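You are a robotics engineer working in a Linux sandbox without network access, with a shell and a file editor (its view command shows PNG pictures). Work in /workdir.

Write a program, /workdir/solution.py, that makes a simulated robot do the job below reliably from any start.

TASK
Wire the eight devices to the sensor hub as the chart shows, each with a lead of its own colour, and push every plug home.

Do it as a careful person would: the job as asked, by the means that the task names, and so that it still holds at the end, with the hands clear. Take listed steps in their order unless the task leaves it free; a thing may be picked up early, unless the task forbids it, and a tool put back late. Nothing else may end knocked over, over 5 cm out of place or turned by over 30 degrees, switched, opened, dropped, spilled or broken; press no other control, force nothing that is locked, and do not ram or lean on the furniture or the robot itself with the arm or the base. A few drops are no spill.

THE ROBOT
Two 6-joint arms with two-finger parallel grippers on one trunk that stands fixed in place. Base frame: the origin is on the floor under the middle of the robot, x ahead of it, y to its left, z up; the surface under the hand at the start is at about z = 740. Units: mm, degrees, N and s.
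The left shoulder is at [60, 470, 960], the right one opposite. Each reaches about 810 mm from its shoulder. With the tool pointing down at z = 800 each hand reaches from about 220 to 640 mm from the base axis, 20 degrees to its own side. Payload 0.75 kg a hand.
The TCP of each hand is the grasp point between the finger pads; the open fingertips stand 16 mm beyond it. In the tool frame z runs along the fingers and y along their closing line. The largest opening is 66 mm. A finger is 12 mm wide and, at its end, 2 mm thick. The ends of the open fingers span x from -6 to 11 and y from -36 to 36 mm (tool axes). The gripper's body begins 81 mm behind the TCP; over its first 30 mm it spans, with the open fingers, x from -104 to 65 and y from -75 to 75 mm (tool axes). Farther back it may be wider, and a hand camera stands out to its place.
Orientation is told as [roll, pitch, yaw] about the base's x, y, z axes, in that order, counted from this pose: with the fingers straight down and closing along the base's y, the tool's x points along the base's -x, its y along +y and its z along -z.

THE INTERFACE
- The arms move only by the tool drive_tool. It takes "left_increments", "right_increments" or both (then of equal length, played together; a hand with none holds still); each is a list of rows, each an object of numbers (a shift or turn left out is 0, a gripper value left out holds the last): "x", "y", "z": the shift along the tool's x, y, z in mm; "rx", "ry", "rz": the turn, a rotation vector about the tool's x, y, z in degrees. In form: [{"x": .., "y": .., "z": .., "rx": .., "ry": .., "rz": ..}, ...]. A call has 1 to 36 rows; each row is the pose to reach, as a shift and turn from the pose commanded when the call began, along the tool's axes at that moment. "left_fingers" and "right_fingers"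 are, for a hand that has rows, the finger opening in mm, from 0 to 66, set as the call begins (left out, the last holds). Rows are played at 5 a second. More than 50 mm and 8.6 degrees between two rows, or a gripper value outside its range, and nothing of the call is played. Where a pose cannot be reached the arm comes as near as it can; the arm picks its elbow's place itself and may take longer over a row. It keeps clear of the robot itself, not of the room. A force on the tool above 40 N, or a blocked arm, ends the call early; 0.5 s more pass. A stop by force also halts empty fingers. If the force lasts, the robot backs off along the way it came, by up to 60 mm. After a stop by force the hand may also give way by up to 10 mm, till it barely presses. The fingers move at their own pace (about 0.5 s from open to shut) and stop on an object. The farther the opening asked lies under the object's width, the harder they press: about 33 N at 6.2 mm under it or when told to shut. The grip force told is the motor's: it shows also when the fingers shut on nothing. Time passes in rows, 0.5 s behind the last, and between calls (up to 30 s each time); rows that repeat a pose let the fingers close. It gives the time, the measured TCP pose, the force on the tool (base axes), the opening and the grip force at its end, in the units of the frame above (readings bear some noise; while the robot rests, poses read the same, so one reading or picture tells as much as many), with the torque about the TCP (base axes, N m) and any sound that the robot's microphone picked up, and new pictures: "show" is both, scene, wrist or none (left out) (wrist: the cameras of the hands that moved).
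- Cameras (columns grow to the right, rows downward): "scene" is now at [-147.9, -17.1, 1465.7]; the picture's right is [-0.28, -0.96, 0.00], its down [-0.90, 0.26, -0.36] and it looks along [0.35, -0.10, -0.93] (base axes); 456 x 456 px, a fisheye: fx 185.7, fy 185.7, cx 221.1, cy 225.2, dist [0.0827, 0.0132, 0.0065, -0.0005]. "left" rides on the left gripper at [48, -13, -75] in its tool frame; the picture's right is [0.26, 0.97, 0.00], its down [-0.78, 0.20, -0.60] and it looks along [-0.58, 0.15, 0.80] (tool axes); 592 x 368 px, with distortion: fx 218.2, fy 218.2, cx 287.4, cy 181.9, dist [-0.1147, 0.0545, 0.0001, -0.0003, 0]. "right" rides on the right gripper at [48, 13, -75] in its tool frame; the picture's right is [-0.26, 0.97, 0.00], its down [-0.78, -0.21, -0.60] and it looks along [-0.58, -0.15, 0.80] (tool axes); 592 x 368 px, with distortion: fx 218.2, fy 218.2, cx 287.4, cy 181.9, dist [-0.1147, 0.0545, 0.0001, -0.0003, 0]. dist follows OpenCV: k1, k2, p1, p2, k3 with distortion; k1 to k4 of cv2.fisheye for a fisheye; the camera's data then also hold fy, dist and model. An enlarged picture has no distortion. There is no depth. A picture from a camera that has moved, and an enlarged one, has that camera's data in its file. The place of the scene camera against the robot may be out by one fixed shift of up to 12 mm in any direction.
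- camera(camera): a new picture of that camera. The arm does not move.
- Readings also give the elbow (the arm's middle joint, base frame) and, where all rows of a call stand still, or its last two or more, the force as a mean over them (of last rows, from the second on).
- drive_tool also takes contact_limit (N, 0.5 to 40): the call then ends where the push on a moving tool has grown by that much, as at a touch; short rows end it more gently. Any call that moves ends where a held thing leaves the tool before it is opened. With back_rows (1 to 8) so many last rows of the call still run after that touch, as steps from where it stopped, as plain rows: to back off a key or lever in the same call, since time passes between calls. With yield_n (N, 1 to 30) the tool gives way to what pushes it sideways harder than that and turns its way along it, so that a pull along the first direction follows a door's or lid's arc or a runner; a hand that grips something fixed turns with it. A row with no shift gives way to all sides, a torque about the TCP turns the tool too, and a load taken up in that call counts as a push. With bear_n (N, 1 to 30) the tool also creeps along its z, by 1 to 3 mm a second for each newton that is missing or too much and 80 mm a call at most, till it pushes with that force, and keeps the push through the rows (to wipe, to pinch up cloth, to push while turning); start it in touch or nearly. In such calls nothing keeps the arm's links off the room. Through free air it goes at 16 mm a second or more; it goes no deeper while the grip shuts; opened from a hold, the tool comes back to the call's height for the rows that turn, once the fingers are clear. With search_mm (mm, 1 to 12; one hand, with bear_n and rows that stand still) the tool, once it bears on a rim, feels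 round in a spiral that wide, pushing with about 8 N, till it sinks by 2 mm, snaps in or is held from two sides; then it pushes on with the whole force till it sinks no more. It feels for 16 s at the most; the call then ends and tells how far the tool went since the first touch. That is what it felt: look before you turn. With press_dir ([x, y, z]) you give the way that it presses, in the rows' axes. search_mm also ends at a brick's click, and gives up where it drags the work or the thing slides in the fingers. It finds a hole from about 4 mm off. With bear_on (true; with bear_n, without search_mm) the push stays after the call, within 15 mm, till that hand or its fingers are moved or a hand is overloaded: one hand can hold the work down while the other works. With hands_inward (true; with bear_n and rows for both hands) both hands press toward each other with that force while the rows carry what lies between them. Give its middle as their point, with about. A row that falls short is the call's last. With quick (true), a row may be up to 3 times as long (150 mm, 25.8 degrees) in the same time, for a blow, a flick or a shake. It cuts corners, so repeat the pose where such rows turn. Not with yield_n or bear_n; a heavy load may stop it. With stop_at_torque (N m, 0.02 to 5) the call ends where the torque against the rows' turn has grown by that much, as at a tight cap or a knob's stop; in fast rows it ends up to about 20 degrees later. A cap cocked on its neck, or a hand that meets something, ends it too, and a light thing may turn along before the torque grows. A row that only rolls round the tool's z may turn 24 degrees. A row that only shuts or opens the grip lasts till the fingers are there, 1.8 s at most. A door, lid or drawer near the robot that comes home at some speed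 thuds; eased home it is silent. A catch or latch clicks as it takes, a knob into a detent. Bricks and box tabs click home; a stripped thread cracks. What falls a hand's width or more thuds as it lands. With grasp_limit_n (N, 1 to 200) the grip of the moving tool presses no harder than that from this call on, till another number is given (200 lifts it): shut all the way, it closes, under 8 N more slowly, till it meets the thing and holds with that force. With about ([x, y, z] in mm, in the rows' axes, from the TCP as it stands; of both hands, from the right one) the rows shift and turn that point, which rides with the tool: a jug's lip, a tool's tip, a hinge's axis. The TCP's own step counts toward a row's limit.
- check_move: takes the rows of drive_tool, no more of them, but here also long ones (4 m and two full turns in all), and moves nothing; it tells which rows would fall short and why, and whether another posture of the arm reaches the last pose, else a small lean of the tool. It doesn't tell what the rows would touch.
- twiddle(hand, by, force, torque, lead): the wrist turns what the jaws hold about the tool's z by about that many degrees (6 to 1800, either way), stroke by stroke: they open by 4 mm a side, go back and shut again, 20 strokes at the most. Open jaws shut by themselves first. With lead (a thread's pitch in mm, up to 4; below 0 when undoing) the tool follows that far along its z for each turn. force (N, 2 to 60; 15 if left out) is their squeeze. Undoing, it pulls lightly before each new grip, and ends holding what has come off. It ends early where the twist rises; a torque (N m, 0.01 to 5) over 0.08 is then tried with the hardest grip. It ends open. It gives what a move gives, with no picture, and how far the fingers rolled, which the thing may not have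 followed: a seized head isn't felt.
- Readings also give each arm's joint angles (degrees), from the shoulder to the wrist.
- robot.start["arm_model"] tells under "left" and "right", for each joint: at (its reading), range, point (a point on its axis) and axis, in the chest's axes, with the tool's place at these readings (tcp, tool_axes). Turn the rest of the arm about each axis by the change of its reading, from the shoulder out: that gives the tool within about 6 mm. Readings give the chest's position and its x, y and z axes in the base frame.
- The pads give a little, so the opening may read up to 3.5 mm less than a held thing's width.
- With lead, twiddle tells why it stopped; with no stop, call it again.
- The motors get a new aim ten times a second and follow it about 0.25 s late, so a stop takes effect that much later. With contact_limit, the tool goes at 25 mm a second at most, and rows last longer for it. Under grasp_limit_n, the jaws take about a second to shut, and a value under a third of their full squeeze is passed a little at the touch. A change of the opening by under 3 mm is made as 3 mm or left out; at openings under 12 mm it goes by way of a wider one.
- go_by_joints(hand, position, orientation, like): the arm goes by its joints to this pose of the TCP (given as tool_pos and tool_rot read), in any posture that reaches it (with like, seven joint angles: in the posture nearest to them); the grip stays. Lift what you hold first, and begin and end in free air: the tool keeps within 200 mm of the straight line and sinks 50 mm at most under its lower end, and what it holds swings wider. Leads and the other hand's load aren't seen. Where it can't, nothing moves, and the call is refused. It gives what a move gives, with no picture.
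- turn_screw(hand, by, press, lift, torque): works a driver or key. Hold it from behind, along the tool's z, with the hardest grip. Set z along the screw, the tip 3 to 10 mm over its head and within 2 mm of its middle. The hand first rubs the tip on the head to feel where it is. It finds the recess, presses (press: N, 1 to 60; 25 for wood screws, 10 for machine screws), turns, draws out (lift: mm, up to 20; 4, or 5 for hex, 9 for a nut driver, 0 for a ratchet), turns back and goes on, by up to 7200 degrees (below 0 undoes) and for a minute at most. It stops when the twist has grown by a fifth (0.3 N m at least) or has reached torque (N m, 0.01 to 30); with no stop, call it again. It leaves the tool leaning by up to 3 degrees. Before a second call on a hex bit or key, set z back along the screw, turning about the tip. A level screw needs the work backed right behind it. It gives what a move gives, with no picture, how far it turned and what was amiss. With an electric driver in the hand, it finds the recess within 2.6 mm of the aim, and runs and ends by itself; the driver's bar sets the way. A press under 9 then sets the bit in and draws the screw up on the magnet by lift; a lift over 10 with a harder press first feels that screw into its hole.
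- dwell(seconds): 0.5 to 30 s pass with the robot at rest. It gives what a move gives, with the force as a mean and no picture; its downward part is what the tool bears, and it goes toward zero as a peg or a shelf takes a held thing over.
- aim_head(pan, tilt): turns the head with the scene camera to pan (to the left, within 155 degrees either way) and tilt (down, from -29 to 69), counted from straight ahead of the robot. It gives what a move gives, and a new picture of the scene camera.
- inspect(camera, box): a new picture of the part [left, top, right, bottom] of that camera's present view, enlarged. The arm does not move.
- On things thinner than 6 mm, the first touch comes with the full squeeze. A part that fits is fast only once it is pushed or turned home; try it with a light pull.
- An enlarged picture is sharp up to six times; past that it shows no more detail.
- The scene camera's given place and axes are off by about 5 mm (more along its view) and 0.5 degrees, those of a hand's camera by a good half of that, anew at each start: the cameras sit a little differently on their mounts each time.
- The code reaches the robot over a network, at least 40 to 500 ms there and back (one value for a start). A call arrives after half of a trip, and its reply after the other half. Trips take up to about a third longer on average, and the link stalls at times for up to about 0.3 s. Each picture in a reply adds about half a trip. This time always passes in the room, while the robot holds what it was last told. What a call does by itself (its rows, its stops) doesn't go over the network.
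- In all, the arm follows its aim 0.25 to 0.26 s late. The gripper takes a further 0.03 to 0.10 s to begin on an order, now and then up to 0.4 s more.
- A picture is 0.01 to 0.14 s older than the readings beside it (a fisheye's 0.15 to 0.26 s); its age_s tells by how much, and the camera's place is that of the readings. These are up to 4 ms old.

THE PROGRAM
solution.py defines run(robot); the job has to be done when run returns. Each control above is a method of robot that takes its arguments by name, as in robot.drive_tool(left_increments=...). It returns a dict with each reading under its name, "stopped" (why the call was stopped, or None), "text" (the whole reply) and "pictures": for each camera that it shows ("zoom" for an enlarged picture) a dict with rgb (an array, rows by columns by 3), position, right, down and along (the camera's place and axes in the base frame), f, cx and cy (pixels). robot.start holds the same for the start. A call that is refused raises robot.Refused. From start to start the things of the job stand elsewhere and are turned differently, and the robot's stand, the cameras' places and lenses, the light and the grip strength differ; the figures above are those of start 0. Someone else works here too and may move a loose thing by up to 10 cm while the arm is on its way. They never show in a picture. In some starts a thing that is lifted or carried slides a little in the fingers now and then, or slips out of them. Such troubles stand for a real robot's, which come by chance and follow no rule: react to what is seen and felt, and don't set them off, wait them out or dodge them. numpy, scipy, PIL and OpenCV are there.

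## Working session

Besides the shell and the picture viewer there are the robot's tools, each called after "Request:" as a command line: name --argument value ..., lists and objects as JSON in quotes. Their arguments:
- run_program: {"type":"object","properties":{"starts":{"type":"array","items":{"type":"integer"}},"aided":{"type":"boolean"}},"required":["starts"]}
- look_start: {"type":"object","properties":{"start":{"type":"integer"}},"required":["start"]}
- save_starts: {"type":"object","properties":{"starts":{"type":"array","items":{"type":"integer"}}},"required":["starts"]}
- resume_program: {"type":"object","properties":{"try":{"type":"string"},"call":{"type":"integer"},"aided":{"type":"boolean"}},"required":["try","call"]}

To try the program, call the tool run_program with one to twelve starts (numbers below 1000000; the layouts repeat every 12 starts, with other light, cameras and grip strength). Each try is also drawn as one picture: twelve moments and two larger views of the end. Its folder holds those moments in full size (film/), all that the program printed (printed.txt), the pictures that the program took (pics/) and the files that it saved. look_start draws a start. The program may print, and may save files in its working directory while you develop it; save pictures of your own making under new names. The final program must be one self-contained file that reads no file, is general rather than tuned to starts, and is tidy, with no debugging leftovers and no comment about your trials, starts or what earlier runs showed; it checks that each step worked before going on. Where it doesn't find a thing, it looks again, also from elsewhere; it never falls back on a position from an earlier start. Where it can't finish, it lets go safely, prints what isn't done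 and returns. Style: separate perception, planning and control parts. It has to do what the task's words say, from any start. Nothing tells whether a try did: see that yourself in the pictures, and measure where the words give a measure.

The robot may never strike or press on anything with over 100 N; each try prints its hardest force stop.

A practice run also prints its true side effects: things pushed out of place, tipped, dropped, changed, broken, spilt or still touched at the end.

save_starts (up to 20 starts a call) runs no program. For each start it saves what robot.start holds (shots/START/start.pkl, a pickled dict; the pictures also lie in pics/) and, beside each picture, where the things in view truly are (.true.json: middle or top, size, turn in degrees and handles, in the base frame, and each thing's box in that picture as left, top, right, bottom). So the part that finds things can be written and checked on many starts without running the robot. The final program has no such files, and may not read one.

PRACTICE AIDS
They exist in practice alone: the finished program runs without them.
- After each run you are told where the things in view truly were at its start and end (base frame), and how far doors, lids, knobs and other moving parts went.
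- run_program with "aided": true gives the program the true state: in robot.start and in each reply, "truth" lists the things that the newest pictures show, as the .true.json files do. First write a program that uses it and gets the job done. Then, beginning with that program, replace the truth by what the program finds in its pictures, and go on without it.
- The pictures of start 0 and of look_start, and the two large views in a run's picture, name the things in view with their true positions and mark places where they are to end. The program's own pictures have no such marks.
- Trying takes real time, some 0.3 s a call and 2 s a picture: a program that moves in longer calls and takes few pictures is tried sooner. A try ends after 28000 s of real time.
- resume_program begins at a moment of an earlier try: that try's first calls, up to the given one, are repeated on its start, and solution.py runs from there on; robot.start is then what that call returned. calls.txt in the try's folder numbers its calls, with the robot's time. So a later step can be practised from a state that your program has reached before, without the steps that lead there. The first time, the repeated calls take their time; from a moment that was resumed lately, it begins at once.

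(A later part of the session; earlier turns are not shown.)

```bash
cd /workdir; cat src/30_plan.py
```

```text
# ======================================================================================
# Planning
# ======================================================================================

OPENING = 22.0
HAND_POINTS = np.array([
    *((across * (6.5 + 0.33 * t), side * (OPENING / 2 + out * (2 + 0.3 * t)), 16 - t)
      for t in range(0, 71, 5) for across in (-1, -0.5, 0, 0.5, 1) for side in (-1, 1) for out in (0, 1)),
    *itertools.product((-35, 0, 35), np.linspace(-75, 75, 11), (-111, -96, -81)),
    *itertools.product(np.linspace(-104, 65, 25), (-21, 0, 21), (-111, -81))])


def backed(tool, distance):
    """The pose so far back along the fingers."""
    return shifted(tool, -distance * tool[:3, 2])


def lean_for(held):
    """How far the fingers lean when a held plug, given in the tool frame, is level."""
    return math.degrees(math.atan2(held.axis[2], -held.axis[0]))


def holding(held, tip, roll, pitch=0.0):
    """The tool's pose at which a held plug points into the rack with its tip at this point."""
    rotation = tool_rotation(0, lean_for(held) + pitch, roll)
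    return pose(tip - rotation @ held.at(PLUG_HALF), rotation)


@dataclass
class Grip:
    """Which arm takes a plug, at which spot of the plug's frame, and how its fingers lean and roll.

    A plug that lies under something is drawn back so far before it is lifted, and the
    fingers come down a little aside to keep clear of a neighbour.
    """
    arm: object
    spot: np.ndarray
    draw: float
    lean: float
    roll: float
    aside: float = 0.0
    socket_roll: float = 0.0
    hazard: float = 0.0
    cost: float = 0.0

    @property
    def overhang(self):
        """How far the plug's middle is from the fingers."""
        return np.linalg.norm(self.spot[:2, 3])

    def held(self):
        """Where a plug that is taken by its middle will sit in the tool frame."""
        lean = math.radians(self.lean)
        rotation = tool_rotation(0, self.lean)
        height = 16 * math.cos(lean) + 10 * math.sin(lean) + 0.24 * abs(self.roll) - PLUG_RADIUS
        return Plug(np.array([height * math.tan(lean) + 1.5, 0, -height]) @ rotation, X @ rotation)

    def on(self, plug):
        """The tool's pose for taking this plug from the table."""
        return plug.frame @ self.spot @ holding(self.held(), (PLUG_HALF, self.aside, PLUG_RADIUS), self.roll)

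    def pull(self, plug):
        """The shift that draws this plug out."""
        return -self.draw * (plug.frame @ self.spot)[:3, 0]


@dataclass
class Step:
    """One action on a plug.

    With a socket: 'seat' a loose plug in it, 'push' a seated one further in, or 'reseat' it.
    With a place: 'lay' the plug there, also to 'untangle' its lead; or take its
    cable and 'drag' that over the table, or 'haul' it over the wired cables, towards it.
    """
    action: str
    lead: Lead
    plug: Plug
    grip: Grip
    socket: float = None
    place: Plug = None


def strain(arm, tool, longest):
    """How awkward a pose is: a stretched arm is imprecise and a straight wrist is singular."""
    reach, bend, side, twist = arm.calibration.posture(tool)
    if reach > longest or bend < 7 or bend > 105 or (side < -1 and bend < 20) or abs(twist) > 160:
        return np.inf
    return (max(reach - longest + 50, 0) / 22) ** 2 + (max(17 - bend, 0) / 4) ** 2 + (max(-side, 0) / 3) ** 2


def hits_rack(tool, margin):
    """Whether the hand comes this near to the rack's face or to what stands on top of the devices."""
    x, y, z = apply(tool, HAND_POINTS).T
    at_device = np.abs(y[:, None] - DEVICE_Y).min(1) < 18 + margin
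    return ((x > -margin) & (z < 100 + margin) | at_device & (x > 12 - margin) & (z < 155 + margin)).any()


def hazard(tool, clutter):
    """How likely open fingers at this pose are to catch a cable or to hit a plug or the rack."""
    if any(hits_rack(backed(tool, distance), 7) for distance in (0, 55, 110)):
        return np.inf
    hand = apply(tool, HAND_POINTS)
    along = np.linspace(-PLUG_HALF, PLUG_HALF - 1, 19)
    gap = min([(np.linalg.norm(hand[:, None] - plug.at(along), axis=2) - plug_radius(along)).min()
               for plug in clutter.seated if np.linalg.norm(plug.centre - tool[:3, 3]) < 90], default=2)
    points, weights = clutter.around(tool[:3, 3], 50)
    x, y, z = apply(inverse(tool), points).T
    outside = np.maximum(np.abs(x) - 7 - 0.25 * (16 - z), np.abs(y) - OPENING / 2 - 3)
    caught = np.sort(np.clip(1 - outside / 5, 0, 1) * weights)[-4:].sum() / 4
    return np.inf if gap < -1 else 8 * caught + 3 * max(2 - gap, 0)


def assign_links(leads, links):
    """Gives each link the lead of its colour that lies in the same order from left to right."""
    for colour in {link.colour for link in links}:
        mine = sorted((lead for lead in leads if lead.colour == colour), key=lambda lead: sum(p.centre[1] for p in lead.plugs))
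        for lead, link in zip(mine, sorted((link for link in links if link.colour == colour), key=lambda link: link.device)):
            lead.link = link


def looped(lead):
    """Whether the cable crosses itself, so that it would form a loop if its two loose plugs were drawn apart as they lie."""
    if len(lead.loose()) < 2 or lead.cable is None:
        return False
    right, left = lead.fanned()
    course = lead.course(right)
    headings = np.r_[180, heading_of(-right.axis), heading_of(course[4:] - course[:-4]), left.heading, 0]
    return wrap(np.diff(headings)).sum() > 0


def open_ends(lead):
    """(plug, socket) for each end of a lead that is still to be seated, such that the cable gets no loop."""
    taken = [plug.socket for plug in lead.seated()]
    sockets = sorted(y for y in (lead.link.device, lead.link.port) if y not in taken)
    return list(zip(lead.fanned()[::-1 if looped(lead) else 1], sockets))


def past(lead, plug, start):
    """A measure of how far points lie past the line from a lead's bight through one of its plugs, coming from start."""
    across = unit(np.cross(Z, plug.centre - lead.bight()))
    across *= np.sign((plug.centre - start) @ across)
    return lambda points: (points - plug.centre) @ across


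def on_cable(course, k):
    """A point of a cable's course as a pose on the table, heading for the plug."""
    return pose((*course[k, :2], 0), turn(heading_of(course[k - 2] - course[k + 2]) * Z))


def handholds(lead, plug, clutter):
    """(spot, draw) for each place at which a plug can be taken, first its middle, last far along its cable."""
    course = lead.course(plug)
    line = np.vstack([plug.at(np.arange(PLUG_HALF, -PLUG_HALF, -Trail.STRIDE)), course])
    covered = Trail.STRIDE * np.flatnonzero(clutter.covers(line))
    spots = [(pose(along * X), PLUG_HALF - along) for along in (0, 11, -9, -22)]
    spots += [(inverse(plug.frame) @ on_cable(course, k), 2 * PLUG_HALF + Trail.STRIDE * k)
              for k in (3, 6, 10, 15, 20, 27) if k + 2 < len(course) and not plug.propped]
    return [(spot, max(covered[covered < from_tip] + 10, default=0.0)) for spot, from_tip in spots]


def intrusion(y, links):
    """How far a place lies inside the stretch that the cables of these links will hang over, or too near to it."""
    return np.max([0 * y] + [np.minimum(y - min(link.device, link.port), max(link.device, link.port) - y) + 28
                             for link in links], 0)


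def table_places(rear, front):
    """Places for a plug's middle on a part of the table."""
    return np.moveaxis(np.mgrid[rear:front + 1:10, -480:481:4, PLUG_RADIUS:PLUG_RADIUS + 1], 0, -1).reshape(-1, 3)


def rank(lead):
    """Inner devices come first, and of two such the one that is nearer to its port."""
    return abs(lead.link.device), abs(lead.link.device - lead.link.port)


def cheapest(steps):
    return min(steps, key=lambda step: step.grip.cost, default=None)


class Planner:
    """Chooses the next step.

    A wired cable hangs over the table, where fingers that reach for a plug would catch it.
    So the inner devices are wired first, and before that the other leads are laid out in
    lanes beside them, uncrossed and well back from the rack.
    """
    PATIENCE, MOST_FAILURES = 4, 12
    MOST_TRIES = {'lay': 6, 'untangle': 6, 'drag': 3, 'haul': 5, 'push': 2, 'reseat': 2}
    LANE_WIDTH, LANE_LEEWAY, BERTH = 43.0, 15.0, 14.0
    BIGHT_INDEX, BIGHT_X, REARMOST_X = 35, -272.0, -292.0
    NOT_HOME, COME_LOOSE = 1.7, 3.5
    WIRING_LEANS = (16, 19, 22, 25, 28, 32, 36)

    def __init__(self, arms, leads):
        self.arms, self.leads = arms, leads
        self.setbacks, self.tries = [], Counter()

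    def note(self, step):
        """Counts a step: those at a socket for that socket, the others for their lead."""
        self.tries[step.action, step.lead if step.socket is None else step.socket] += 1

    def start_afresh(self):
        """After a step that worked, things lie differently: a lead that was put off gets another chance."""
        self.setbacks.clear()
        for lead in self.leads:
            lead.failures = min(lead.failures, self.PATIENCE - 1)

    def _may(self, action, subject):
        return self.tries[action, subject] < self.MOST_TRIES[action]

    def queue(self):
        """The unfinished leads in the order in which they are to be wired."""
        return sorted((lead for lead in self.leads if lead.loose() and lead.failures < self.MOST_FAILURES),
                      key=lambda lead: (lead.failures // self.PATIENCE, len(lead.loose()), rank(lead)))

    def standing_out(self, table, limit):
        """(lead, plug, distance) for each seated plug that stands out of its socket by more than the limit."""
        seated = [(lead, plug) for lead in self.leads for plug in lead.seated()]
        distances = table.protrusions([plug.socket for _, plug in seated])
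        return [(*entry, distance) for entry, distance in zip(seated, distances) if distance > limit]

    def mending(self, table):
        """A step for a plug that is not home, or None. One that still holds is left till all are wired."""
        for lead, plug, distance in self.standing_out(table, self.COME_LOOSE if self.queue() else self.NOT_HOME):
            stuck = distance > self.COME_LOOSE and self.tries['push', plug.socket] > self.tries['reseat', plug.socket]
            action = 'reseat' if stuck else 'push'
            if self._may(action, plug.socket):
                grips = [Grip(arm, np.eye(4), 0.0, lean, 0.0) for arm in self.arms for lean in self.WIRING_LEANS]
                return cheapest(self._seatings(action, lead, plug, plug.socket, grips))
        return None

    def next_step(self, table):
        """What to do next for the first lead of the queue, or None if none of its plugs can be taken.

        The plug with the longer way is seated first, unless the other one's strand lies across it.
        """
        queue = self.queue()
        lead = queue[0]
        for step in () if lead.seated() else self._layings_out(table, queue):
            if step and step.grip.hazard < 4:
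                return step
        upper = looped(lead) and table.upper_plug(lead)
        for plug, socket in sorted(open_ends(lead), key=lambda end: (end[0] is not upper, -abs(end[0].centre[1] - end[1]))):
            step = plug.score and self._advance(lead, plug, socket, Clutter(table, self.leads, plug))
            if step:
                return step
        return None

    def _lanes(self, side):
        """For each lead on one side, from the inside out, the two lanes in which its plugs wait."""
        ranked, outer = sorted(self.leads, key=rank), -np.inf
        for k, lead in enumerate(ranked):
            if side * lead.link.device > 0:
                edge = max([outer] + [side * y for other in ranked[:k] for y in (other.link.device, other.link.port)])
                inner = max(edge + self.LANE_WIDTH, (side * (lead.link.device + lead.link.port) - self.LANE_WIDTH) / 2)
                outer = inner + self.LANE_WIDTH
                yield lead, sorted((side * inner, side * outer))

    def _layings_out(self, table, queue):
        """Steps, or None in their place, that get the waiting leads ready; the most urgent first.

        Once unhooked, leads move outwards beginning with the outermost, then inwards beginning with the innermost.
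        """
        yield from self._unhookings(table, queue)
        for side in (1, -1):
            waiting = [(lead, lanes) for lead, lanes in self._lanes(side) if not lead.seated() and lead.failures < self.PATIENCE]
            for way, leads in ((side, waiting[::-1]), (-side, waiting)):
                for lead, lanes in leads:
                    yield from self._laying_out(table, lead, lanes, way, [other.link for other in queue[:queue.index(lead)]])

    def _unhookings(self, table, queue):
        """Where two leads wind round each other, the plug of the upper strand has to go over the other's.

        With an odd number of crossings that is the way back to its partner, or else they were miscounted.
        """
        ends = [(lead, plug) for lead in queue if not lead.seated() and lead.cable is not None and not looped(lead) for plug in lead.plugs]
        for (lead, plug), (under, other) in itertools.permutations(ends, 2):
            twists, offset = lead is not under and table.twists((lead, plug), (under, other)), past(under, other, plug.centre)
            if twists and twists[0] and (offset(lead.partner(plug).centre) > 0) == len(twists) % 2:
                yield self._passing(table, lead, plug, offset, self.BERTH, 3)

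    def _uncrossing(self, table, lead):
        """Lifts the plug of the upper strand over its partner; the lower would twist the two together."""
        plug = table.upper_plug(lead)
        return plug and self._passing(table, lead, plug, past(lead, lead.partner(plug), plug.centre), 2 * self.BERTH, 0)

    def _passing(self, table, lead, plug, offset, least, depth, start=0.0):
        """Lays a plug at least at this offset, but short of the next plug; so many of those may make room first."""
        ahead = [(offset(other.centre), owner, other) for owner in self.leads for other in owner.loose()]
        limit, *neighbour = min((entry for entry in ahead if entry[0] > start), key=lambda entry: entry[0], default=[np.inf])
        if limit < least + self.BERTH:
            return depth and self._passing(table, *neighbour, offset, least + 2 * self.BERTH, depth - 1, limit)

        def unwanted(places):
            offsets = offset(places)
            return np.where((offsets < least - 2) | (offsets > limit - self.BERTH + 2), np.inf, np.abs(offsets - least - 20) / 10)

        step = self._may('untangle', lead) and self._laying(lead, plug, Clutter(table, self.leads, plug), unwanted)
        return step and step.grip.cost < 12 and replace(step, action='untangle')

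    def _laying_out(self, table, lead, lanes, way, links):
        """Steps that move a lead one way into its lanes, if it touches another or is in the way of these links."""
        outwards = way * lead.link.device > 0
        tangled = any(lead.touches(other) for other in self.leads if other is not lead and not other.seated())
        in_way = outwards and (any(way * link.device > 0 for link in links)
                               or any(intrusion(plug.centre[1], links) for plug in lead.plugs))
        if looped(lead):
            yield self._uncrossing(table, lead)
        if lead.lies_flat() and self._may('drag', lead):
            spine = (lead.cable + lead.cable[::-1])[self.BIGHT_INDEX:len(lead.cable) // 2] / 2
            back, astray = max(spine[0, 0] - self.BIGHT_X, 0), way * (np.mean(lanes) - spine[:, 1])
            if (astray.max() > (self.LANE_LEEWAY if tangled else 50 if in_way else np.inf)
                    or back > (20 + 15 * self.tries['drag', lead] if in_way else 60)):
                yield self._dragging(lead, table, back, way * max(astray[0], 0) * (tangled or in_way))
        leeway = (self.LANE_LEEWAY if in_way else 25 if tangled and not outwards else np.inf) + 3 * self.tries['lay', lead]
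        for plug, lane in list(zip(lead.fanned(), lanes))[::-way]:
            if plug.score and way * (lane - plug.centre[1]) > leeway and self._may('lay', lead):
                step = self._laying(lead, plug, Clutter(table, self.leads, plug),
                                    lambda places: np.abs(places[:, 1] - lane) / 10 + np.minimum(intrusion(places[:, 1], links), 30) / 5)
                yield step and way * (step.place.centre[1] - plug.centre[1]) > 9 and step

    def _dragging(self, lead, table, back, sideways):
        """Drags a lead by its bight so far back from the rack and so far to the left, best by the leading strand."""
        steps = []
        for plug in lead.plugs:
            course, clutter = lead.course(plug), Clutter(table, self.leads, plug)
            for k in (k for k in range(20, 41, 2) if course[k, 0] > self.REARMOST_X):
                spot = inverse(plug.frame) @ on_cable(course, k)
                goal = pose((max(course[k, 0] - back, self.REARMOST_X), course[k, 1] + sideways, 0)) @ inverse(spot)
                place = Plug(PLUG_RADIUS * Z, X).moved(goal)
                cost = abs(k - 36) / 4 + 1.5 * (sideways * (course[k, 1] - course[-1 - k, 1]) < 0)
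                steps += [Step('drag', lead, plug, replace(grip, cost=grip.cost + cost + strain(grip.arm, grip.on(place), 586)), place=place)
                          for grip in self._grips(plug, spot, 0.0, (0, 10), clutter)]
        return cheapest(step for step in steps if np.isfinite(step.grip.cost))

    def hauling(self, table, lead):
        """Pulls at the cable of a half-wired lead so that its loose plug comes into the open, or gives None."""
        (anchor,), (plug,) = lead.seated(), lead.loose()
        course, clutter, steps = lead.course(plug), Clutter(table, self.leads, plug, CABLE_LENGTH), []
        goals = table_places(self.REARMOST_X, -85)
        for k in (k for k in range(15, 64, 3) if course[k, 0] > self.REARMOST_X and self._may('haul', lead)):
            trailing, apart = PLUG_HALF + k * Trail.STRIDE, np.linalg.norm(plug.centre - goals, axis=1)
            ends = goals + trailing * unit(plug.centre - goals)
            costs = (np.maximum(30 - clutter.clearance(ends), 0) / 5) ** 2 + np.abs(ends[:, 1] - lead.link.device) / 80
            costs += ((ends[:, 0] + 160) / 50) ** 2 + abs(k - 21 - 9 * self.tries['haul', lead]) / 10
            span = np.linalg.norm(np.array([goals, goals * (1, 0, 1) + course[k] * Y]) - anchor.at(-PLUG_HALF), axis=2).max(0)
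            costs[(apart < trailing + 50) | (span > CABLE_LENGTH - trailing - 10)] = np.inf
            place = Plug(plug.centre + goals[costs.argmin()] - course[k], plug.axis)
            for heading in (0, 180):
                spot = inverse(plug.frame) @ on_cable(course, k) @ pose(rotation=turn(heading * Z))
                steps += [Step('haul', lead, plug, replace(grip, cost=grip.cost + costs.min() + strain(grip.arm, grip.on(place), 586)), place=place)
                          for grip in self._grips(plug, spot, 0.0, (0, 10), clutter)]
        return cheapest(step for step in steps if np.isfinite(step.grip.cost))

    def _advance(self, lead, plug, socket, clutter):
        """Seats the plug, unless it is safer to fetch it out into the open first."""
        grips = self._grips(plug, *handholds(lead, plug, clutter)[0], self.WIRING_LEANS, clutter)
        seating, allowed = cheapest(self._seatings('seat', lead, plug, socket, grips)), 2.0 + 0.3 * self.tries['lay', lead]
        if seating and seating.grip.hazard < allowed:
            return seating
        laying = self._laying(lead, plug, clutter, lambda places: np.abs(places[:, 1] - lead.link.device) / 10)
        return seating if seating and (not laying or seating.grip.hazard < laying.grip.hazard + allowed) else laying

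    def _grips(self, plug, spot, draw, leans, clutter):
        """The ways in which a plug can be taken at a spot."""
        for arm, lean, roll in itertools.product(self.arms, leans, (0, -8, 8)):
            grip = Grip(arm, spot, draw, lean, roll)
            leeway = 2.2 if grip.overhang < 20 else 4.5
            grip.aside = np.clip(clutter.roomier_side(grip.on(plug)), -leeway, leeway)
            tool = grip.on(plug)
            drawn = [shifted(tool, share * grip.pull(plug) + 6 * Z) for share in (0.5, 1) if draw]
            grip.cost = max(strain(arm, at, 586) for at in [tool] + drawn) + (roll / 6) ** 2 + draw / 40
            if np.isfinite(grip.cost):
                grip.hazard = (hazard(tool, clutter) + sum(hazard(at, clutter) for at in drawn) / 4
                               + 3.5 * count_near(self.setbacks, (plug.frame @ spot)[:3, 3]))
                grip.cost += grip.hazard
            if np.isfinite(grip.cost):
                yield grip

    @staticmethod
    def _seatings(action, lead, plug, socket, grips):
        """The ways in which a plug that is held with one of these grips can be pushed into a socket."""
        for grip, roll in itertools.product(grips, (0, 8, 16, 23, 29, 35)):
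            tool = holding(grip.held(), socket_point(socket) + SEAT_DEPTH * X, -grip.arm.sign * roll)
            cost = grip.cost + strain(grip.arm, tool, 570) + (roll / 25) ** 2 + ((grip.lean - 24) / 8) ** 2
            if np.isfinite(cost) and not hits_rack(tool, 2):
                chosen = replace(grip, socket_roll=-grip.arm.sign * roll, cost=cost, hazard=max(grip.hazard, cost - 8))
                yield Step(action, lead, plug, chosen, socket=socket)

    def _laying(self, lead, plug, clutter, unwanted):
        """The best way to take a plug, if need be by its cable, and to lay it at a free place that is little unwanted, or None."""
        grips = [replace(grip, cost=grip.cost + math.sqrt(grip.overhang) / 3 + ((grip.lean - 12) / 16) ** 2)
                 for spot, draw in handholds(lead, plug, clutter) for grip in self._grips(plug, spot, draw, (0, 10, 18, 26, 34), clutter)]
        places = self._places(lead, plug, clutter, unwanted)
        steps = [Step('lay', lead, plug, replace(grip, cost=grip.cost + cost + strain(arm, grip.on(place), 586)), place=place)
                 for arm in self.arms for grip in sorted((g for g in grips if g.arm is arm), key=lambda g: g.cost)[:4]
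                 for cost, place in places if not hits_rack(grip.on(place), 7)]
        return cheapest(step for step in steps if np.isfinite(step.grip.cost))

    @staticmethod
    def _places(lead, plug, clutter, unwanted):
        """(cost, place) for the best place for a plug in each strip of the table.

        A cable that is pushed together springs back, so a plug is laid about as far from its bight as it was.
        """
        centres, course = table_places(-270, -60), lead.course(plug)
        bight = course[45] if len(course) > 45 else plug.centre - 200 * direction(np.clip(plug.heading, -30, 30))
        axes = direction(np.clip(heading_of(centres - bight), -50, 50))
        gaps = clutter.clearance(centres + np.multiply.outer(np.arange(-28, 21, 8), axes)).min(0)
        slack = np.linalg.norm(plug.centre - bight) - np.linalg.norm(centres - bight, axis=1)
        costs = (unwanted(centres) + (np.maximum(26 - gaps, 0) / 3.5) ** 2 + ((centres[:, 0] + 115) / 55) ** 2
                 + np.maximum(slack / 12, -slack / 30) + 3 * (np.linalg.norm(centres - plug.centre, axis=1) < 15))
        if not lead.seated() and not looped(lead):
            costs += 20 * (past(lead, lead.partner(plug), plug.centre)(centres) > 0)
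        for anchor in lead.seated():
            span = np.linalg.norm(centres - PLUG_HALF * axes - anchor.at(-PLUG_HALF), axis=1)
            costs[span > CABLE_LENGTH - 70] = np.inf
        order = np.argsort(costs)
        best = order[np.unique(centres[order, 1] // 64, return_index=True)[1]]
        return [(costs[k], Plug(centres[k], axes[k])) for k in best]


class HoleSearch:
    """Where a hole may lie, relative to where it seems to be, after tries that missed it."""

    def __init__(self):
        self.offsets = np.moveaxis(np.mgrid[-4:4.1:0.2, -4:4.1:0.2], 0, -1)
        self.belief = (1 + ((self.offsets / (1.3, 1.8)) ** 2).sum(-1)) ** -2

    def missed(self, offset):
        self.belief *= 1 - 0.85 * np.exp(-((self.offsets - offset) ** 2).sum(-1) ** 2)

    def best(self):
        chance = ndimage.gaussian_filter(self.belief, 3.5)
        return self.offsets[np.unravel_index(chance.argmax(), chance.shape)]
```

```bash
cd /workdir; cat src/25_leads.py
```

```text
# ======================================================================================
# Perception: the leads on the table
# ======================================================================================

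@dataclass(eq=False)
class Plug:
    """A plug's middle and the unit vector towards its tip."""
    centre: np.ndarray
    axis: np.ndarray
    score: float = 1.0
    socket: float = None

    @classmethod
    def seated(cls, y):
        return cls(socket_point(y) + (SEAT_DEPTH - PLUG_HALF) * X, X, socket=y)

    @property
    def heading(self):
        return float(heading_of(self.axis))

    @property
    def pitch(self):
        """How far its tip points down."""
        return -math.degrees(math.asin(self.axis[2]))

    @property
    def propped(self):
        """Whether it rests on its tip, with its rear held up by the cable."""
        return self.pitch > 9

    @property
    def frame(self):
        """Its pose, with the origin where the table is under a plug that lies flat."""
        if self.propped:
            return pose(self.centre, turn(self.heading * Z) @ turn(self.pitch * Y)) @ pose(-PLUG_RADIUS * Z)
        return pose(self.centre * (1, 1, 0), turn(self.heading * Z))

    def at(self, along):
        return self.centre + np.multiply.outer(along, self.axis)

    def moved(self, frame):
        return Plug(apply(frame, self.centre), frame[:3, :3] @ self.axis, self.score)


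@dataclass(eq=False)
class Lead:
    """Two plugs, the cable's course between them if known, and how far they may have moved since they were seen."""
    colour: str
    plugs: list
    link: Link = None
    cable: np.ndarray = None
    roam: float = 8.0
    failures: float = 0

    def loose(self):
        return [plug for plug in self.plugs if plug.socket is None]

    def seated(self):
        return [plug for plug in self.plugs if plug.socket is not None]

    def partner(self, plug):
        return self.plugs[1 - self.plugs.index(plug)]

    def bight(self):
        """The middle of its cable or, if that is unknown, a point well behind its plugs."""
        if self.cable is None:
            return (self.plugs[0].centre + self.plugs[1].centre - CABLE_LENGTH * X) / 2
        return self.cable[len(self.cable) // 2]

    def fanned(self):
        """Its loose plugs from right to left, as seen from its bight."""
        return sorted(self.loose(), key=lambda plug: heading_of(plug.centre - self.bight()))

    def course(self, plug):
        """The cable's course from this plug on, as far as it is known."""
        if self.cable is None:
            return plug.at(-PLUG_HALF - Trail.STRIDE * np.arange(1, 8))
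        first, last = np.linalg.norm(self.cable[[0, -1]] - plug.at(-PLUG_HALF), axis=1)
        return self.cable if first < last else self.cable[::-1]

    def lies_flat(self):
        """Whether its cable shows in full length, which it does not if its bight stands up."""
        return self.cable is not None and len(self.cable) * Trail.STRIDE > CABLE_LENGTH - 24

    def outline(self):
        """Points along its plugs and its cable."""
        along = np.arange(-PLUG_HALF, PLUG_HALF, Trail.STRIDE)
        return np.vstack([points for plug in self.plugs for points in (plug.at(along), self.course(plug))])

    def touches(self, other):
        return cKDTree(other.outline()).query(self.outline())[0].min() < 12


def plug_radius(along):
    return np.interp(along, *PLUG_OUTLINE.T, left=CABLE_RADIUS, right=0.0)


def crossings(first, second):
    """The indices into two courses for each place at which they cross."""
    gaps, nearest = cKDTree(second).query(first)
    left = np.cross(np.gradient(second, axis=0)[nearest], first - second[nearest])[:, 2] > 0
    return np.c_[np.arange(len(first)), nearest][1:][(left[1:] != left[:-1]) & (gaps[1:] < 5)]


def self_contact(course):
    """The two indices at which a course comes nearest to itself, if it about touches there; else None."""
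    nearness = np.triu(8.0 - np.linalg.norm(course[:, None] - course, axis=2), 15)
    return np.unravel_index(nearness.argmax(), nearness.shape) if nearness.max() > 0 else None


def straightest(course):
    """A course that meets itself can go on by either strand: this takes the straighter way."""
    i, j = self_contact(course) or (0, 0)
    if i < 2 or j + 2 >= len(course):
        return course
    a, b, c, d = (unit(course.take(k + way, 0, mode='clip') - course[k]) for k in (i, j) for way in (-5, 5))
    if a @ b + c @ d <= a @ c + b @ d:
        return course
    there, back = (np.linspace(course[i + way], course[j + way], 5) for way in (-2, 2))
    return np.vstack([course[:i - 2], there, course[j - 3:i + 2:-1], back, course[j + 3:]])


class TableMap:
    """The table in front of the rack as seen from above."""
    STEP = 1.5
    RIDGE_ANGLES = 18
    HIDDEN_BEFORE_X = -318.0

    def __init__(self, views):
        self.grid = Grid.level(-165, 0, 195, 530, self.STEP, PLUG_RADIUS)
        fine = Grid(self.grid.point(-0.25, -0.25), self.grid.down / 2, self.grid.right / 2, 2 * np.array(self.grid.shape))
        image, seen = mosaic(views, fine)
        self.image = cv2.resize(image, self.grid.shape[::-1], interpolation=cv2.INTER_AREA)
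        self.seen = seen[::2, ::2] & (self.grid.points()[..., 0] > self.HIDDEN_BEFORE_X)
        self.views, self.eye = views, views[0].eye
        self.light = np.log(self.image.max(2) + 12.0).astype(np.float32)
        self.light[~seen[::2, ::2]] = np.median(self.light[self.seen])
        layers = self._layers()
        self.things = self._things(layers)
        self.ridges = self._ridges(layers)
        self.plugs = self._plugs()
        self.empty_sockets = {point[1] for view in views for point, _ in find_holes(view, 2)}

    def _kernel_axes(self, heading, size):
        x, y = -np.mgrid[-size:size + 1, -size:size + 1] * self.STEP
        cos, sin = direction(heading)[:2]
        return x * cos + y * sin, y * cos - x * sin

    def _layers(self):
        """For each colour, how much each place stands out from the table in it (0 to 1)."""
        table = cv2.morphologyEx(cv2.medianBlur(self.light, 5), cv2.MORPH_OPEN, np.ones((17, 17), np.uint8))
        table = cv2.blur(table, (17, 17))
        yellow = np.clip((yellowness(self.image) - 0.2) / 0.3, 0, 1)
        return {'yellow': yellow, 'grey': np.clip((self.light - table - 0.08) / 0.3, 0, 1) * (1 - yellow)}

    def _things(self, layers):
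        """The points of the map, short of the rail, at which something other than the table shows."""
        points = self.grid.points()
        labels, _ = ndimage.label((sum(layers.values()) > 0.7) & self.seen & (points[..., 0] < -14), np.ones((3, 3)))
        return points[(labels > 0) & (np.bincount(labels.ravel())[labels] > 8)]

    def _ridges(self, layers):
        """For each colour and direction, how much each place looks like a piece of cable (0 to 1)."""
        ridges = {colour: [] for colour in layers}
        for heading in np.arange(self.RIDGE_ANGLES) * 180 / self.RIDGE_ANGLES:
            along, across = self._kernel_axes(heading, 7)
            middle, *sides = (np.exp(-(along / 5.5) ** 2 - ((across - t) / 1.2) ** 2) for t in (0, -4.5, 4.5))
            for colour, layer in layers.items():
                core, left, right = (cv2.filter2D(layer, -1, k / k.sum()) for k in (middle, *sides))
                ridges[colour].append(core - 0.45 * np.minimum(left, right) - 0.25 * np.maximum(left, right))
        return {colour: np.clip(np.array(stack) / 0.75, 0, 1) for colour, stack in ridges.items()}

    def _plugs(self):
        """Whatever looks like a loose plug, by colour. A doubtful one is listed both ways round."""
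        light = self.light - self.light.mean()
        headings, scores = np.arange(0, 360, 10), []
        for heading in headings:
            along, across = self._kernel_axes(heading, 29)
            inside = np.clip((plug_radius(along) - np.abs(across)) / self.STEP + 0.5, 0, 1) * (along < PLUG_HALF)
            weight = (np.abs(across) < 13) * (np.abs(along + 3) < 37) * np.where((along > 6.5) & (inside > 0), 0.6, 1.0)
            shape = inside - (inside * weight).sum() / weight.sum()
            spread = cv2.filter2D(light ** 2, -1, weight) - cv2.filter2D(light, -1, weight) ** 2 / weight.sum()
            norm = np.sqrt((shape ** 2 * weight).sum() * (np.maximum(spread, 0) + weight.sum() * 0.05 ** 2))
            scores.append(cv2.filter2D(light, -1, shape * weight) / norm)
        scores = np.array(scores)
        tops = (scores == ndimage.maximum_filter(scores, (7, 11, 11), mode=('wrap', 'nearest', 'nearest'))) & (scores > 0.45)
        found = {colour: [] for colour in self.ridges}
        for k, i, j in sorted(zip(*np.nonzero(tops)), key=lambda index: -scores[index]):
            before, top, after = scores[[k - 1, k, (k + 1) % len(headings)], i, j]
            heading = headings[k] + 5 * (after - before) / (2 * top - before - after + 1e-9)
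            plug = Plug(self.grid.point(i, j), direction(heading), float(top))
            body = self.cells(plug.at(np.arange(-14, 5, 2.0)))
            if plug.at(np.array([-20, 20]))[:, 0].max() < -5 and self.seen[body].all():
                fan = heading + np.arange(-24, 25, 6)
                tails = plug.at(-PLUG_HALF) - np.multiply.outer([6, 12, 18, 24], direction(fan))
                names = [colour_name(colour) for colour in self.image[body]]
                for colour in found:
                    if names.count(colour) >= 3:
                        doubt = 0.35 * self.lack_of_cable(colour, tails, fan).min(1).mean() + 0.1 * (names.count(colour) < 5)
                        found[colour].append(replace(plug, score=plug.score - doubt))
        return {colour: sorted((plug for plug in plugs if plug.score > 0.45), key=lambda plug: -plug.score)[:14]
                for colour, plugs in found.items()}

    def cells(self, points):
        return tuple(np.clip(np.round(v).astype(int), 0, n - 1) for v, n in zip(self.grid.pixel(points), self.grid.shape))

    def lack_of_cable(self, colour, points, headings):
        """0 where a cable of this colour runs through the point along the heading, 1 where none does."""
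        cells = self.cells(points)
        layer = np.round(np.asarray(headings) * self.RIDGE_ANGLES / 180).astype(int) % self.RIDGE_ANGLES
        return np.where(self.seen[cells], (1 - self.ridges[colour][(layer, *cells)]) ** 2, 0.2)

    def holds_plug(self, socket):
        return socket not in self.empty_sockets and protrusion(self.views, socket) < SEAT_DEPTH

    def protrusions(self, sockets):
        """For each of these sockets, how much farther than usual its plug stands out."""
        seen = [protrusion(self.views, y) for y in sockets]
        return np.array(seen) - np.median(seen + [0.0, 0.0])

    def _shade(self, course, k):
        """The least brightness along the middle of a cable about one point of its course."""
        index, steps = np.arange(len(course)) - k, np.linspace(-4, 4, 41)
        curve = np.polyfit(index[np.abs(index) < 8], course[np.abs(index) < 8], 2)
        offsets = np.array([a + b * steps / 4 for a, b in itertools.product(np.linspace(-2, 2, 9), repeat=2)])
        points = np.vander(steps, 3) @ curve + offsets[..., None] * np.cross(unit(curve[1]), Z)
        lines = np.log(max((colours.max(2) * inside for colours, inside in (view.sample(points) for view in self.views)), key=np.sum) + 10.0)
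        return np.sort(lines[lines.mean(1).argmax()])[:8].mean()

    def upper_plug(self, lead):
        """The plug whose end of the cable lies on top where the cable crosses itself, or None.

        The lower strand is shaded where it passes under.
        """
        course = lead.course(lead.plugs[0])
        contact = self_contact(course)
        return contact and lead.plugs[np.argmax([self._shade(course, k) for k in contact])]

    def _gap(self, colour, course, k):
        """How far a cable's colour is broken about one point of its course."""
        part = slice(max(k - 3, 0), k + 4)
        return self.lack_of_cable(colour, course[part], heading_of(np.gradient(course, axis=0))[part]).max()

    def twists(self, first, second):
        """For two (lead, plug) whose strands wind round each other: at each crossing, whether the first is on top.

        The crossings are counted from the plugs on. Two in a row with the same cable on top cancel out.
        """
        courses = [lead.course(plug) for lead, plug in (first, second)]
        places, tops, length = crossings(*courses), [], len(courses[0])
        if not len(places) or places.max() > 0.65 * length or places[0].max() > length / 2 or (np.diff(places[:, 1]) < 0).any():
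            return tops
        for place in places:
            faults = [self._gap(lead.colour, course, k) if first[0].colour != second[0].colour else -self._shade(course, k)
                      for (lead, _), course, k in zip((first, second), courses, place)]
            tops = tops[:-1] if tops[-1:] == [faults[0] < faults[1]] else tops + [faults[0] < faults[1]]
        return tops

    def without(self, colour, points):
        """This map with the cables of a colour rubbed out about these points."""
        table = copy.copy(self)
        table.ridges = {colour: self.ridges[colour] * (cKDTree(points).query(self.grid.points(), distance_upper_bound=3.5)[0] > 3.5)}
        return table

    def at_height(self, points, z=PLUG_RADIUS):
        """Slides points along their lines of sight to a height; by default to where they show on the map."""
        sight = points - self.eye
        return self.eye + sight * ((z - self.eye[2]) / sight[..., 2])[..., None]

    def tipped(self, plug, pitch):
        """The plug that rests on its tip with this pitch, if it shows on the map where this one does."""
        rear, centre, tip = self.at_height(plug.at(np.array([-PLUG_HALF, 0, PLUG_HALF])))
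        cos, sin = direction(pitch)[:2]
        drop, axis = (centre - self.eye) * sin / (self.eye[2] - centre[2]), unit(tip - rear)
        return Plug(self.at_height(centre, max(PLUG_HALF * sin + plug_radius(PLUG_HALF) * cos, PLUG_RADIUS)),
                    drop + axis * (math.sqrt((drop @ axis) ** 2 + 1 - drop @ drop) - drop @ axis))


class Trail:
    """The likely courses of a cable from a plug on, by default to about its middle, found by a beam search.

    A course may be some strides longer than the cable, and shorter by more, since parts of it may stand up.
    """
    STRIDE, WIDTH, LONGER, SHORTER = 4.0, 400, 10, 20
    BENDS = np.array([0, -4, 4, -9, 9, -16, 16, -26, 26.0])

    def __init__(self, table, plug, colour, length=CABLE_LENGTH / 2):
        start, behind = table.at_height(plug.at(np.array([-PLUG_HALF, -PLUG_HALF - 5])))
        heading = heading_of(behind - start)
        places = start + np.outer([0, -1.5, 1.5, -3, 3], direction(heading + 90))
        headings, turning, costs = np.full(5, heading), np.zeros(5), np.zeros(5)
        self.count = int((length + (0 if plug.socket is None else 30)) / self.STRIDE)
        self.history, ends, self.end_index = [], [], []
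        for count in range(self.count + self.LONGER):
            parents = np.repeat(np.arange(len(places)), len(self.BENDS))
            bends = np.tile(self.BENDS, len(places))
            headings = headings[parents] + bends
            places = places[parents] + self.STRIDE * direction(headings)
            costs = (costs[parents] + table.lack_of_cable(colour, places, headings)
                     + (bends / 35) ** 2 + ((bends - turning[parents]) / 30) ** 2)
            order = np.argsort(costs)
            cells = np.round(places[:, :2] / 3) @ (1e5, 1e2) + np.round(headings % 360 / 12)
            keep = order[np.sort(np.unique(cells[order], return_index=True)[1])[:self.WIDTH]]
            places, headings, turning, costs = places[keep], headings[keep], bends[keep], costs[keep]
            self.history.append((places, parents[keep]))
            surplus = np.full(len(keep), math.log1p(abs(count + 1 - self.count) / 2.5) ** 1.4)
            state = np.c_[places[:, :2] / 3, direction(headings)[:, :2] * 4, np.sqrt(costs), surplus]
            if count + 1 == self.count:
                self.middle = state
            if count + self.SHORTER >= self.count:
                ends.append(state)
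                self.end_index += [(count, k) for k in range(len(keep))]
        self.ends = cKDTree(np.vstack(ends))

    def _course(self, count, index):
        course = []
        for places, parents in self.history[count::-1]:
            course.append(places[index])
            index = parents[index]
        return np.array(course[::-1])

    def best(self):
        return self._course(self.count - 1, 0)

    def join(self, other):
        """Cost and course of the best cable from this plug to the other's. No strand should serve twice."""
        gaps, partners = other.ends.query(self.middle * (1, 1, -1, -1, 0, 0), distance_upper_bound=8.0)
        costs, best = gaps ** 2 + self.middle[:, 4] ** 2, (np.inf, None)
        for k in np.argsort(costs)[:60]:
            if costs[k] >= best[0]:
                break
            halves = self._course(self.count - 1, k), other._course(*other.end_index[partners[k]])[::-1]
            doubled = (cKDTree(halves[0]).query(halves[1])[0] < 2.8).sum()
            best = min(best, (costs[k] + 0.6 * max(doubled - 5, 0), straightest(np.vstack(halves))), key=lambda entry: entry[0])
        return best


def overlapping(first, second):
    along = np.linspace(-14, 14, 8)
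    return np.linalg.norm(first.at(along)[:, None] - second.at(along), axis=2).min() < 7


def count_near(points, point):
    return sum(np.linalg.norm((other - point)[:2]) < 8 for other in points)


def cheapest_disjoint(choices, clash):
    """One (cost, plugs, ...) from each list such that no two plugs clash and the sum of costs is least."""
    partial = [(0.0, (), ())]
    for options in choices:
        partial = sorted(((cost + option[0], used + option[1], chosen + (option,))
                          for cost, used, chosen in partial for option in options
                          if not any((a, b) in clash for a in used for b in option[1])),
                         key=lambda entry: entry[0])[:300]
    return partial[0][2] if partial else ()


class LeadFinder:
    """Tells which plugs on a map of the table belong to which lead of one colour."""
    WORST_CABLE, UNSEEN = 30.0, 15.0

    def __init__(self, table, colour, phantoms=()):
        """Phantoms are places at which a close look found no plug."""
        self.table, self.colour = table, colour
        self.plugs = [replace(plug, score=plug.score - 0.08 * count_near(phantoms, plug.centre)) for plug in table.plugs[colour]]
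        self.plugs = [plug for plug in self.plugs if plug.score > 0.45]
        self.trails = {plug: Trail(table, plug, colour) for plug in self.plugs}
        self.clash = {(a, b) for a in self.plugs for b in self.plugs if overlapping(a, b)}
        self.cables = {}

    def _cable(self, first, second):
        if (first, second) not in self.cables:
            if first not in self.trails:
                self.trails[first] = Trail(self.table, first, self.colour)
            cost, course = self.trails[first].join(self.trails[second])
            self.cables[first, second] = (cost, course) if cost < self.WORST_CABLE else (self.WORST_CABLE, None)
        return self.cables[first, second]

    def _pairs(self):
        return [pair for pair in itertools.combinations(self.plugs, 2) if pair not in self.clash]

    @staticmethod
    def _doubt(plug):
        return 70 * max(0.8 - plug.score, 0)

    def discover(self, count):
        """So many leads, of which nothing is known yet; the two plugs of an unused lead lie close."""
        options = []
        for pair in self._pairs():
            cost, course = self._cable(*pair)
            apart = np.linalg.norm(pair[0].centre - pair[1].centre)
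            if course is not None:
                options.append((cost + sum(map(self._doubt, pair)) + min(apart, 200) / 30, pair, course))
        chosen = cheapest_disjoint([options] * count, self.clash)
        return [Lead(self.colour, list(pair), cable=course) for _, pair, course in chosen]

    def _options(self, lead):
        def moved(old, new):
            shift = np.linalg.norm(new.centre - old.centre) + 25 * np.linalg.norm(new.axis - old.axis)
            return self._doubt(new) + 5 * math.log1p(shift / lead.roam)

        options, loose = [], lead.loose()
        if len(loose) == 2:
            for pair in self._pairs():
                cost, course = self._cable(*pair)
                for order in (pair, pair[::-1]):
                    options.append((cost + sum(map(moved, loose, order)), order, order, course))
            for plug, k in itertools.product(self.plugs, (0, 1)):
                order = (plug, None) if k == 0 else (None, plug)
                options.append((self.WORST_CABLE + moved(loose[k], plug) + self.UNSEEN, (plug,), order, None))
        else:
            for plug in self.plugs:
                cost, course = self._cable(lead.seated()[0], plug)
                options.append((cost + moved(loose[0], plug), (plug,), (plug,), course))
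        options = sorted(options, key=lambda option: option[0])[:25]
        return options + [(self.WORST_CABLE + self.UNSEEN * len(loose), (), (None,) * len(loose), None)]

    def update(self, leads):
        """Gives known leads the plugs that fit the cables' courses and their last places best."""
        chosen = cheapest_disjoint([self._options(lead) for lead in leads], self.clash)
        for lead, (_, _, found, course) in zip(leads, chosen):
            for old, new in zip(lead.loose(), found):
                old.score = 0.0 if new is None else new.score
                if new is not None:
                    old.centre, old.axis = new.centre, new.axis
            lead.cable = course
            if None not in found:
                lead.roam = Lead.roam


def follow_cable(table, lead, leads):
    """Follows the cable of a half-wired lead from its socket on, and guesses that its loose plug is where it ends."""
    courses = [other.cable if other.loose() else Trail.join(*(Trail(table, plug, other.colour) for plug in other.plugs))[1]
               for other in leads if other is not lead and other.colour == lead.colour]
    table = table.without(lead.colour, np.vstack([np.empty((0, 3))] + [course for course in courses if course is not None]))
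    lead.cable = Trail(table, lead.seated()[0], lead.colour, CABLE_LENGTH).best()
    plug, = lead.loose()
    plug.axis = unit(lead.cable[-1] - lead.cable[-4])
    plug.centre, plug.score = lead.cable[-1] + PLUG_HALF * plug.axis, 0.0


class Clutter:
    """Where cables and other plugs are around a plug that is to be taken.

    What the loose plugs and their cables do not account for hangs from the sockets, at a
    height that one picture does not tell; so it counts at each height that it may have.
    A loose plug counts as thinner than it is, since it rolls away from a finger on its flank.
    """

    def __init__(self, table, leads, target, own_length=185.0):
        def near(points, reach):
            gaps, nearest = cKDTree(points).query(table.things)
            return gaps < np.broadcast_to(reach, len(points))[nearest]

        along = np.arange(-PLUG_HALF, PLUG_HALF, 1.5)
        on_plug, on_cable, own = np.zeros((3, len(table.things)), bool)
        flanks = []
        for lead in leads:
            for plug in (plug for plug in lead.loose() if plug.score or plug is target):
                on_plug |= near(table.at_height(plug.at(along)), plug_radius(along) + 4)
                on_cable |= near(lead.course(plug)[:56], 5.5)
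                if plug is target:
                    own = near(lead.course(plug)[:int(own_length / Trail.STRIDE)], 5.5)
                else:
                    across = np.outer(np.maximum(plug_radius(along) - 4, 0), direction(plug.heading + 90))
                    flanks += [plug.at(along) + across, plug.at(along) - across]
        hanging = table.things[~on_plug & ~on_cable & ~own]
        hanging = hanging[cKDTree(hanging).query_ball_point(hanging, 5.0, return_length=True) > 9]
        lowest, highest = np.interp(hanging[:, 0], (-150, -30), (3, 34)), np.interp(hanging[:, 0], (-260, -90), (16, 46))
        hanging = np.vstack([table.at_height(hanging, z) for z in np.linspace(lowest, highest, 3)])
        self.points = np.vstack([hanging, table.things[on_cable & ~on_plug & ~own], *flanks])
        self.weights = np.where(np.arange(len(self.points)) < len(hanging), 1.0, 0.5)
        self.plan = cKDTree(self.points[:, :2])
        self.seated = [plug for lead in leads for plug in lead.seated()]
        bodies = [plug.at(np.arange(-PLUG_HALF, PLUG_HALF, 4)) + across * Y for plug in self.seated for across in (-5, 5)]
        self.roof = cKDTree(np.vstack([hanging, *bodies])[:, :2])

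    def around(self, point, reach):
        """The points within reach of a place, and how bad it is to catch each."""
        near = self.plan.query_ball_point(point[:2], reach)
        return self.points[near], self.weights[near]

    def roomier_side(self, tool):
        """How much more room there is to the left of the fingers than to their right."""
        x, y, _ = apply(inverse(tool), self.around(tool[:3, 3], 30)[0]).T
        left, right = (np.min(side * y[(np.abs(x) < 10) & (side * y > 0)], initial=20) for side in (1, -1))
        return left - right

    def clearance(self, points):
        return self.plan.query(points[..., :2])[0]

    def covers(self, points):
        """Whether a seated plug or a hanging cable is above each of these points."""
        return self.roof.query(points[..., :2])[0] < 9
```

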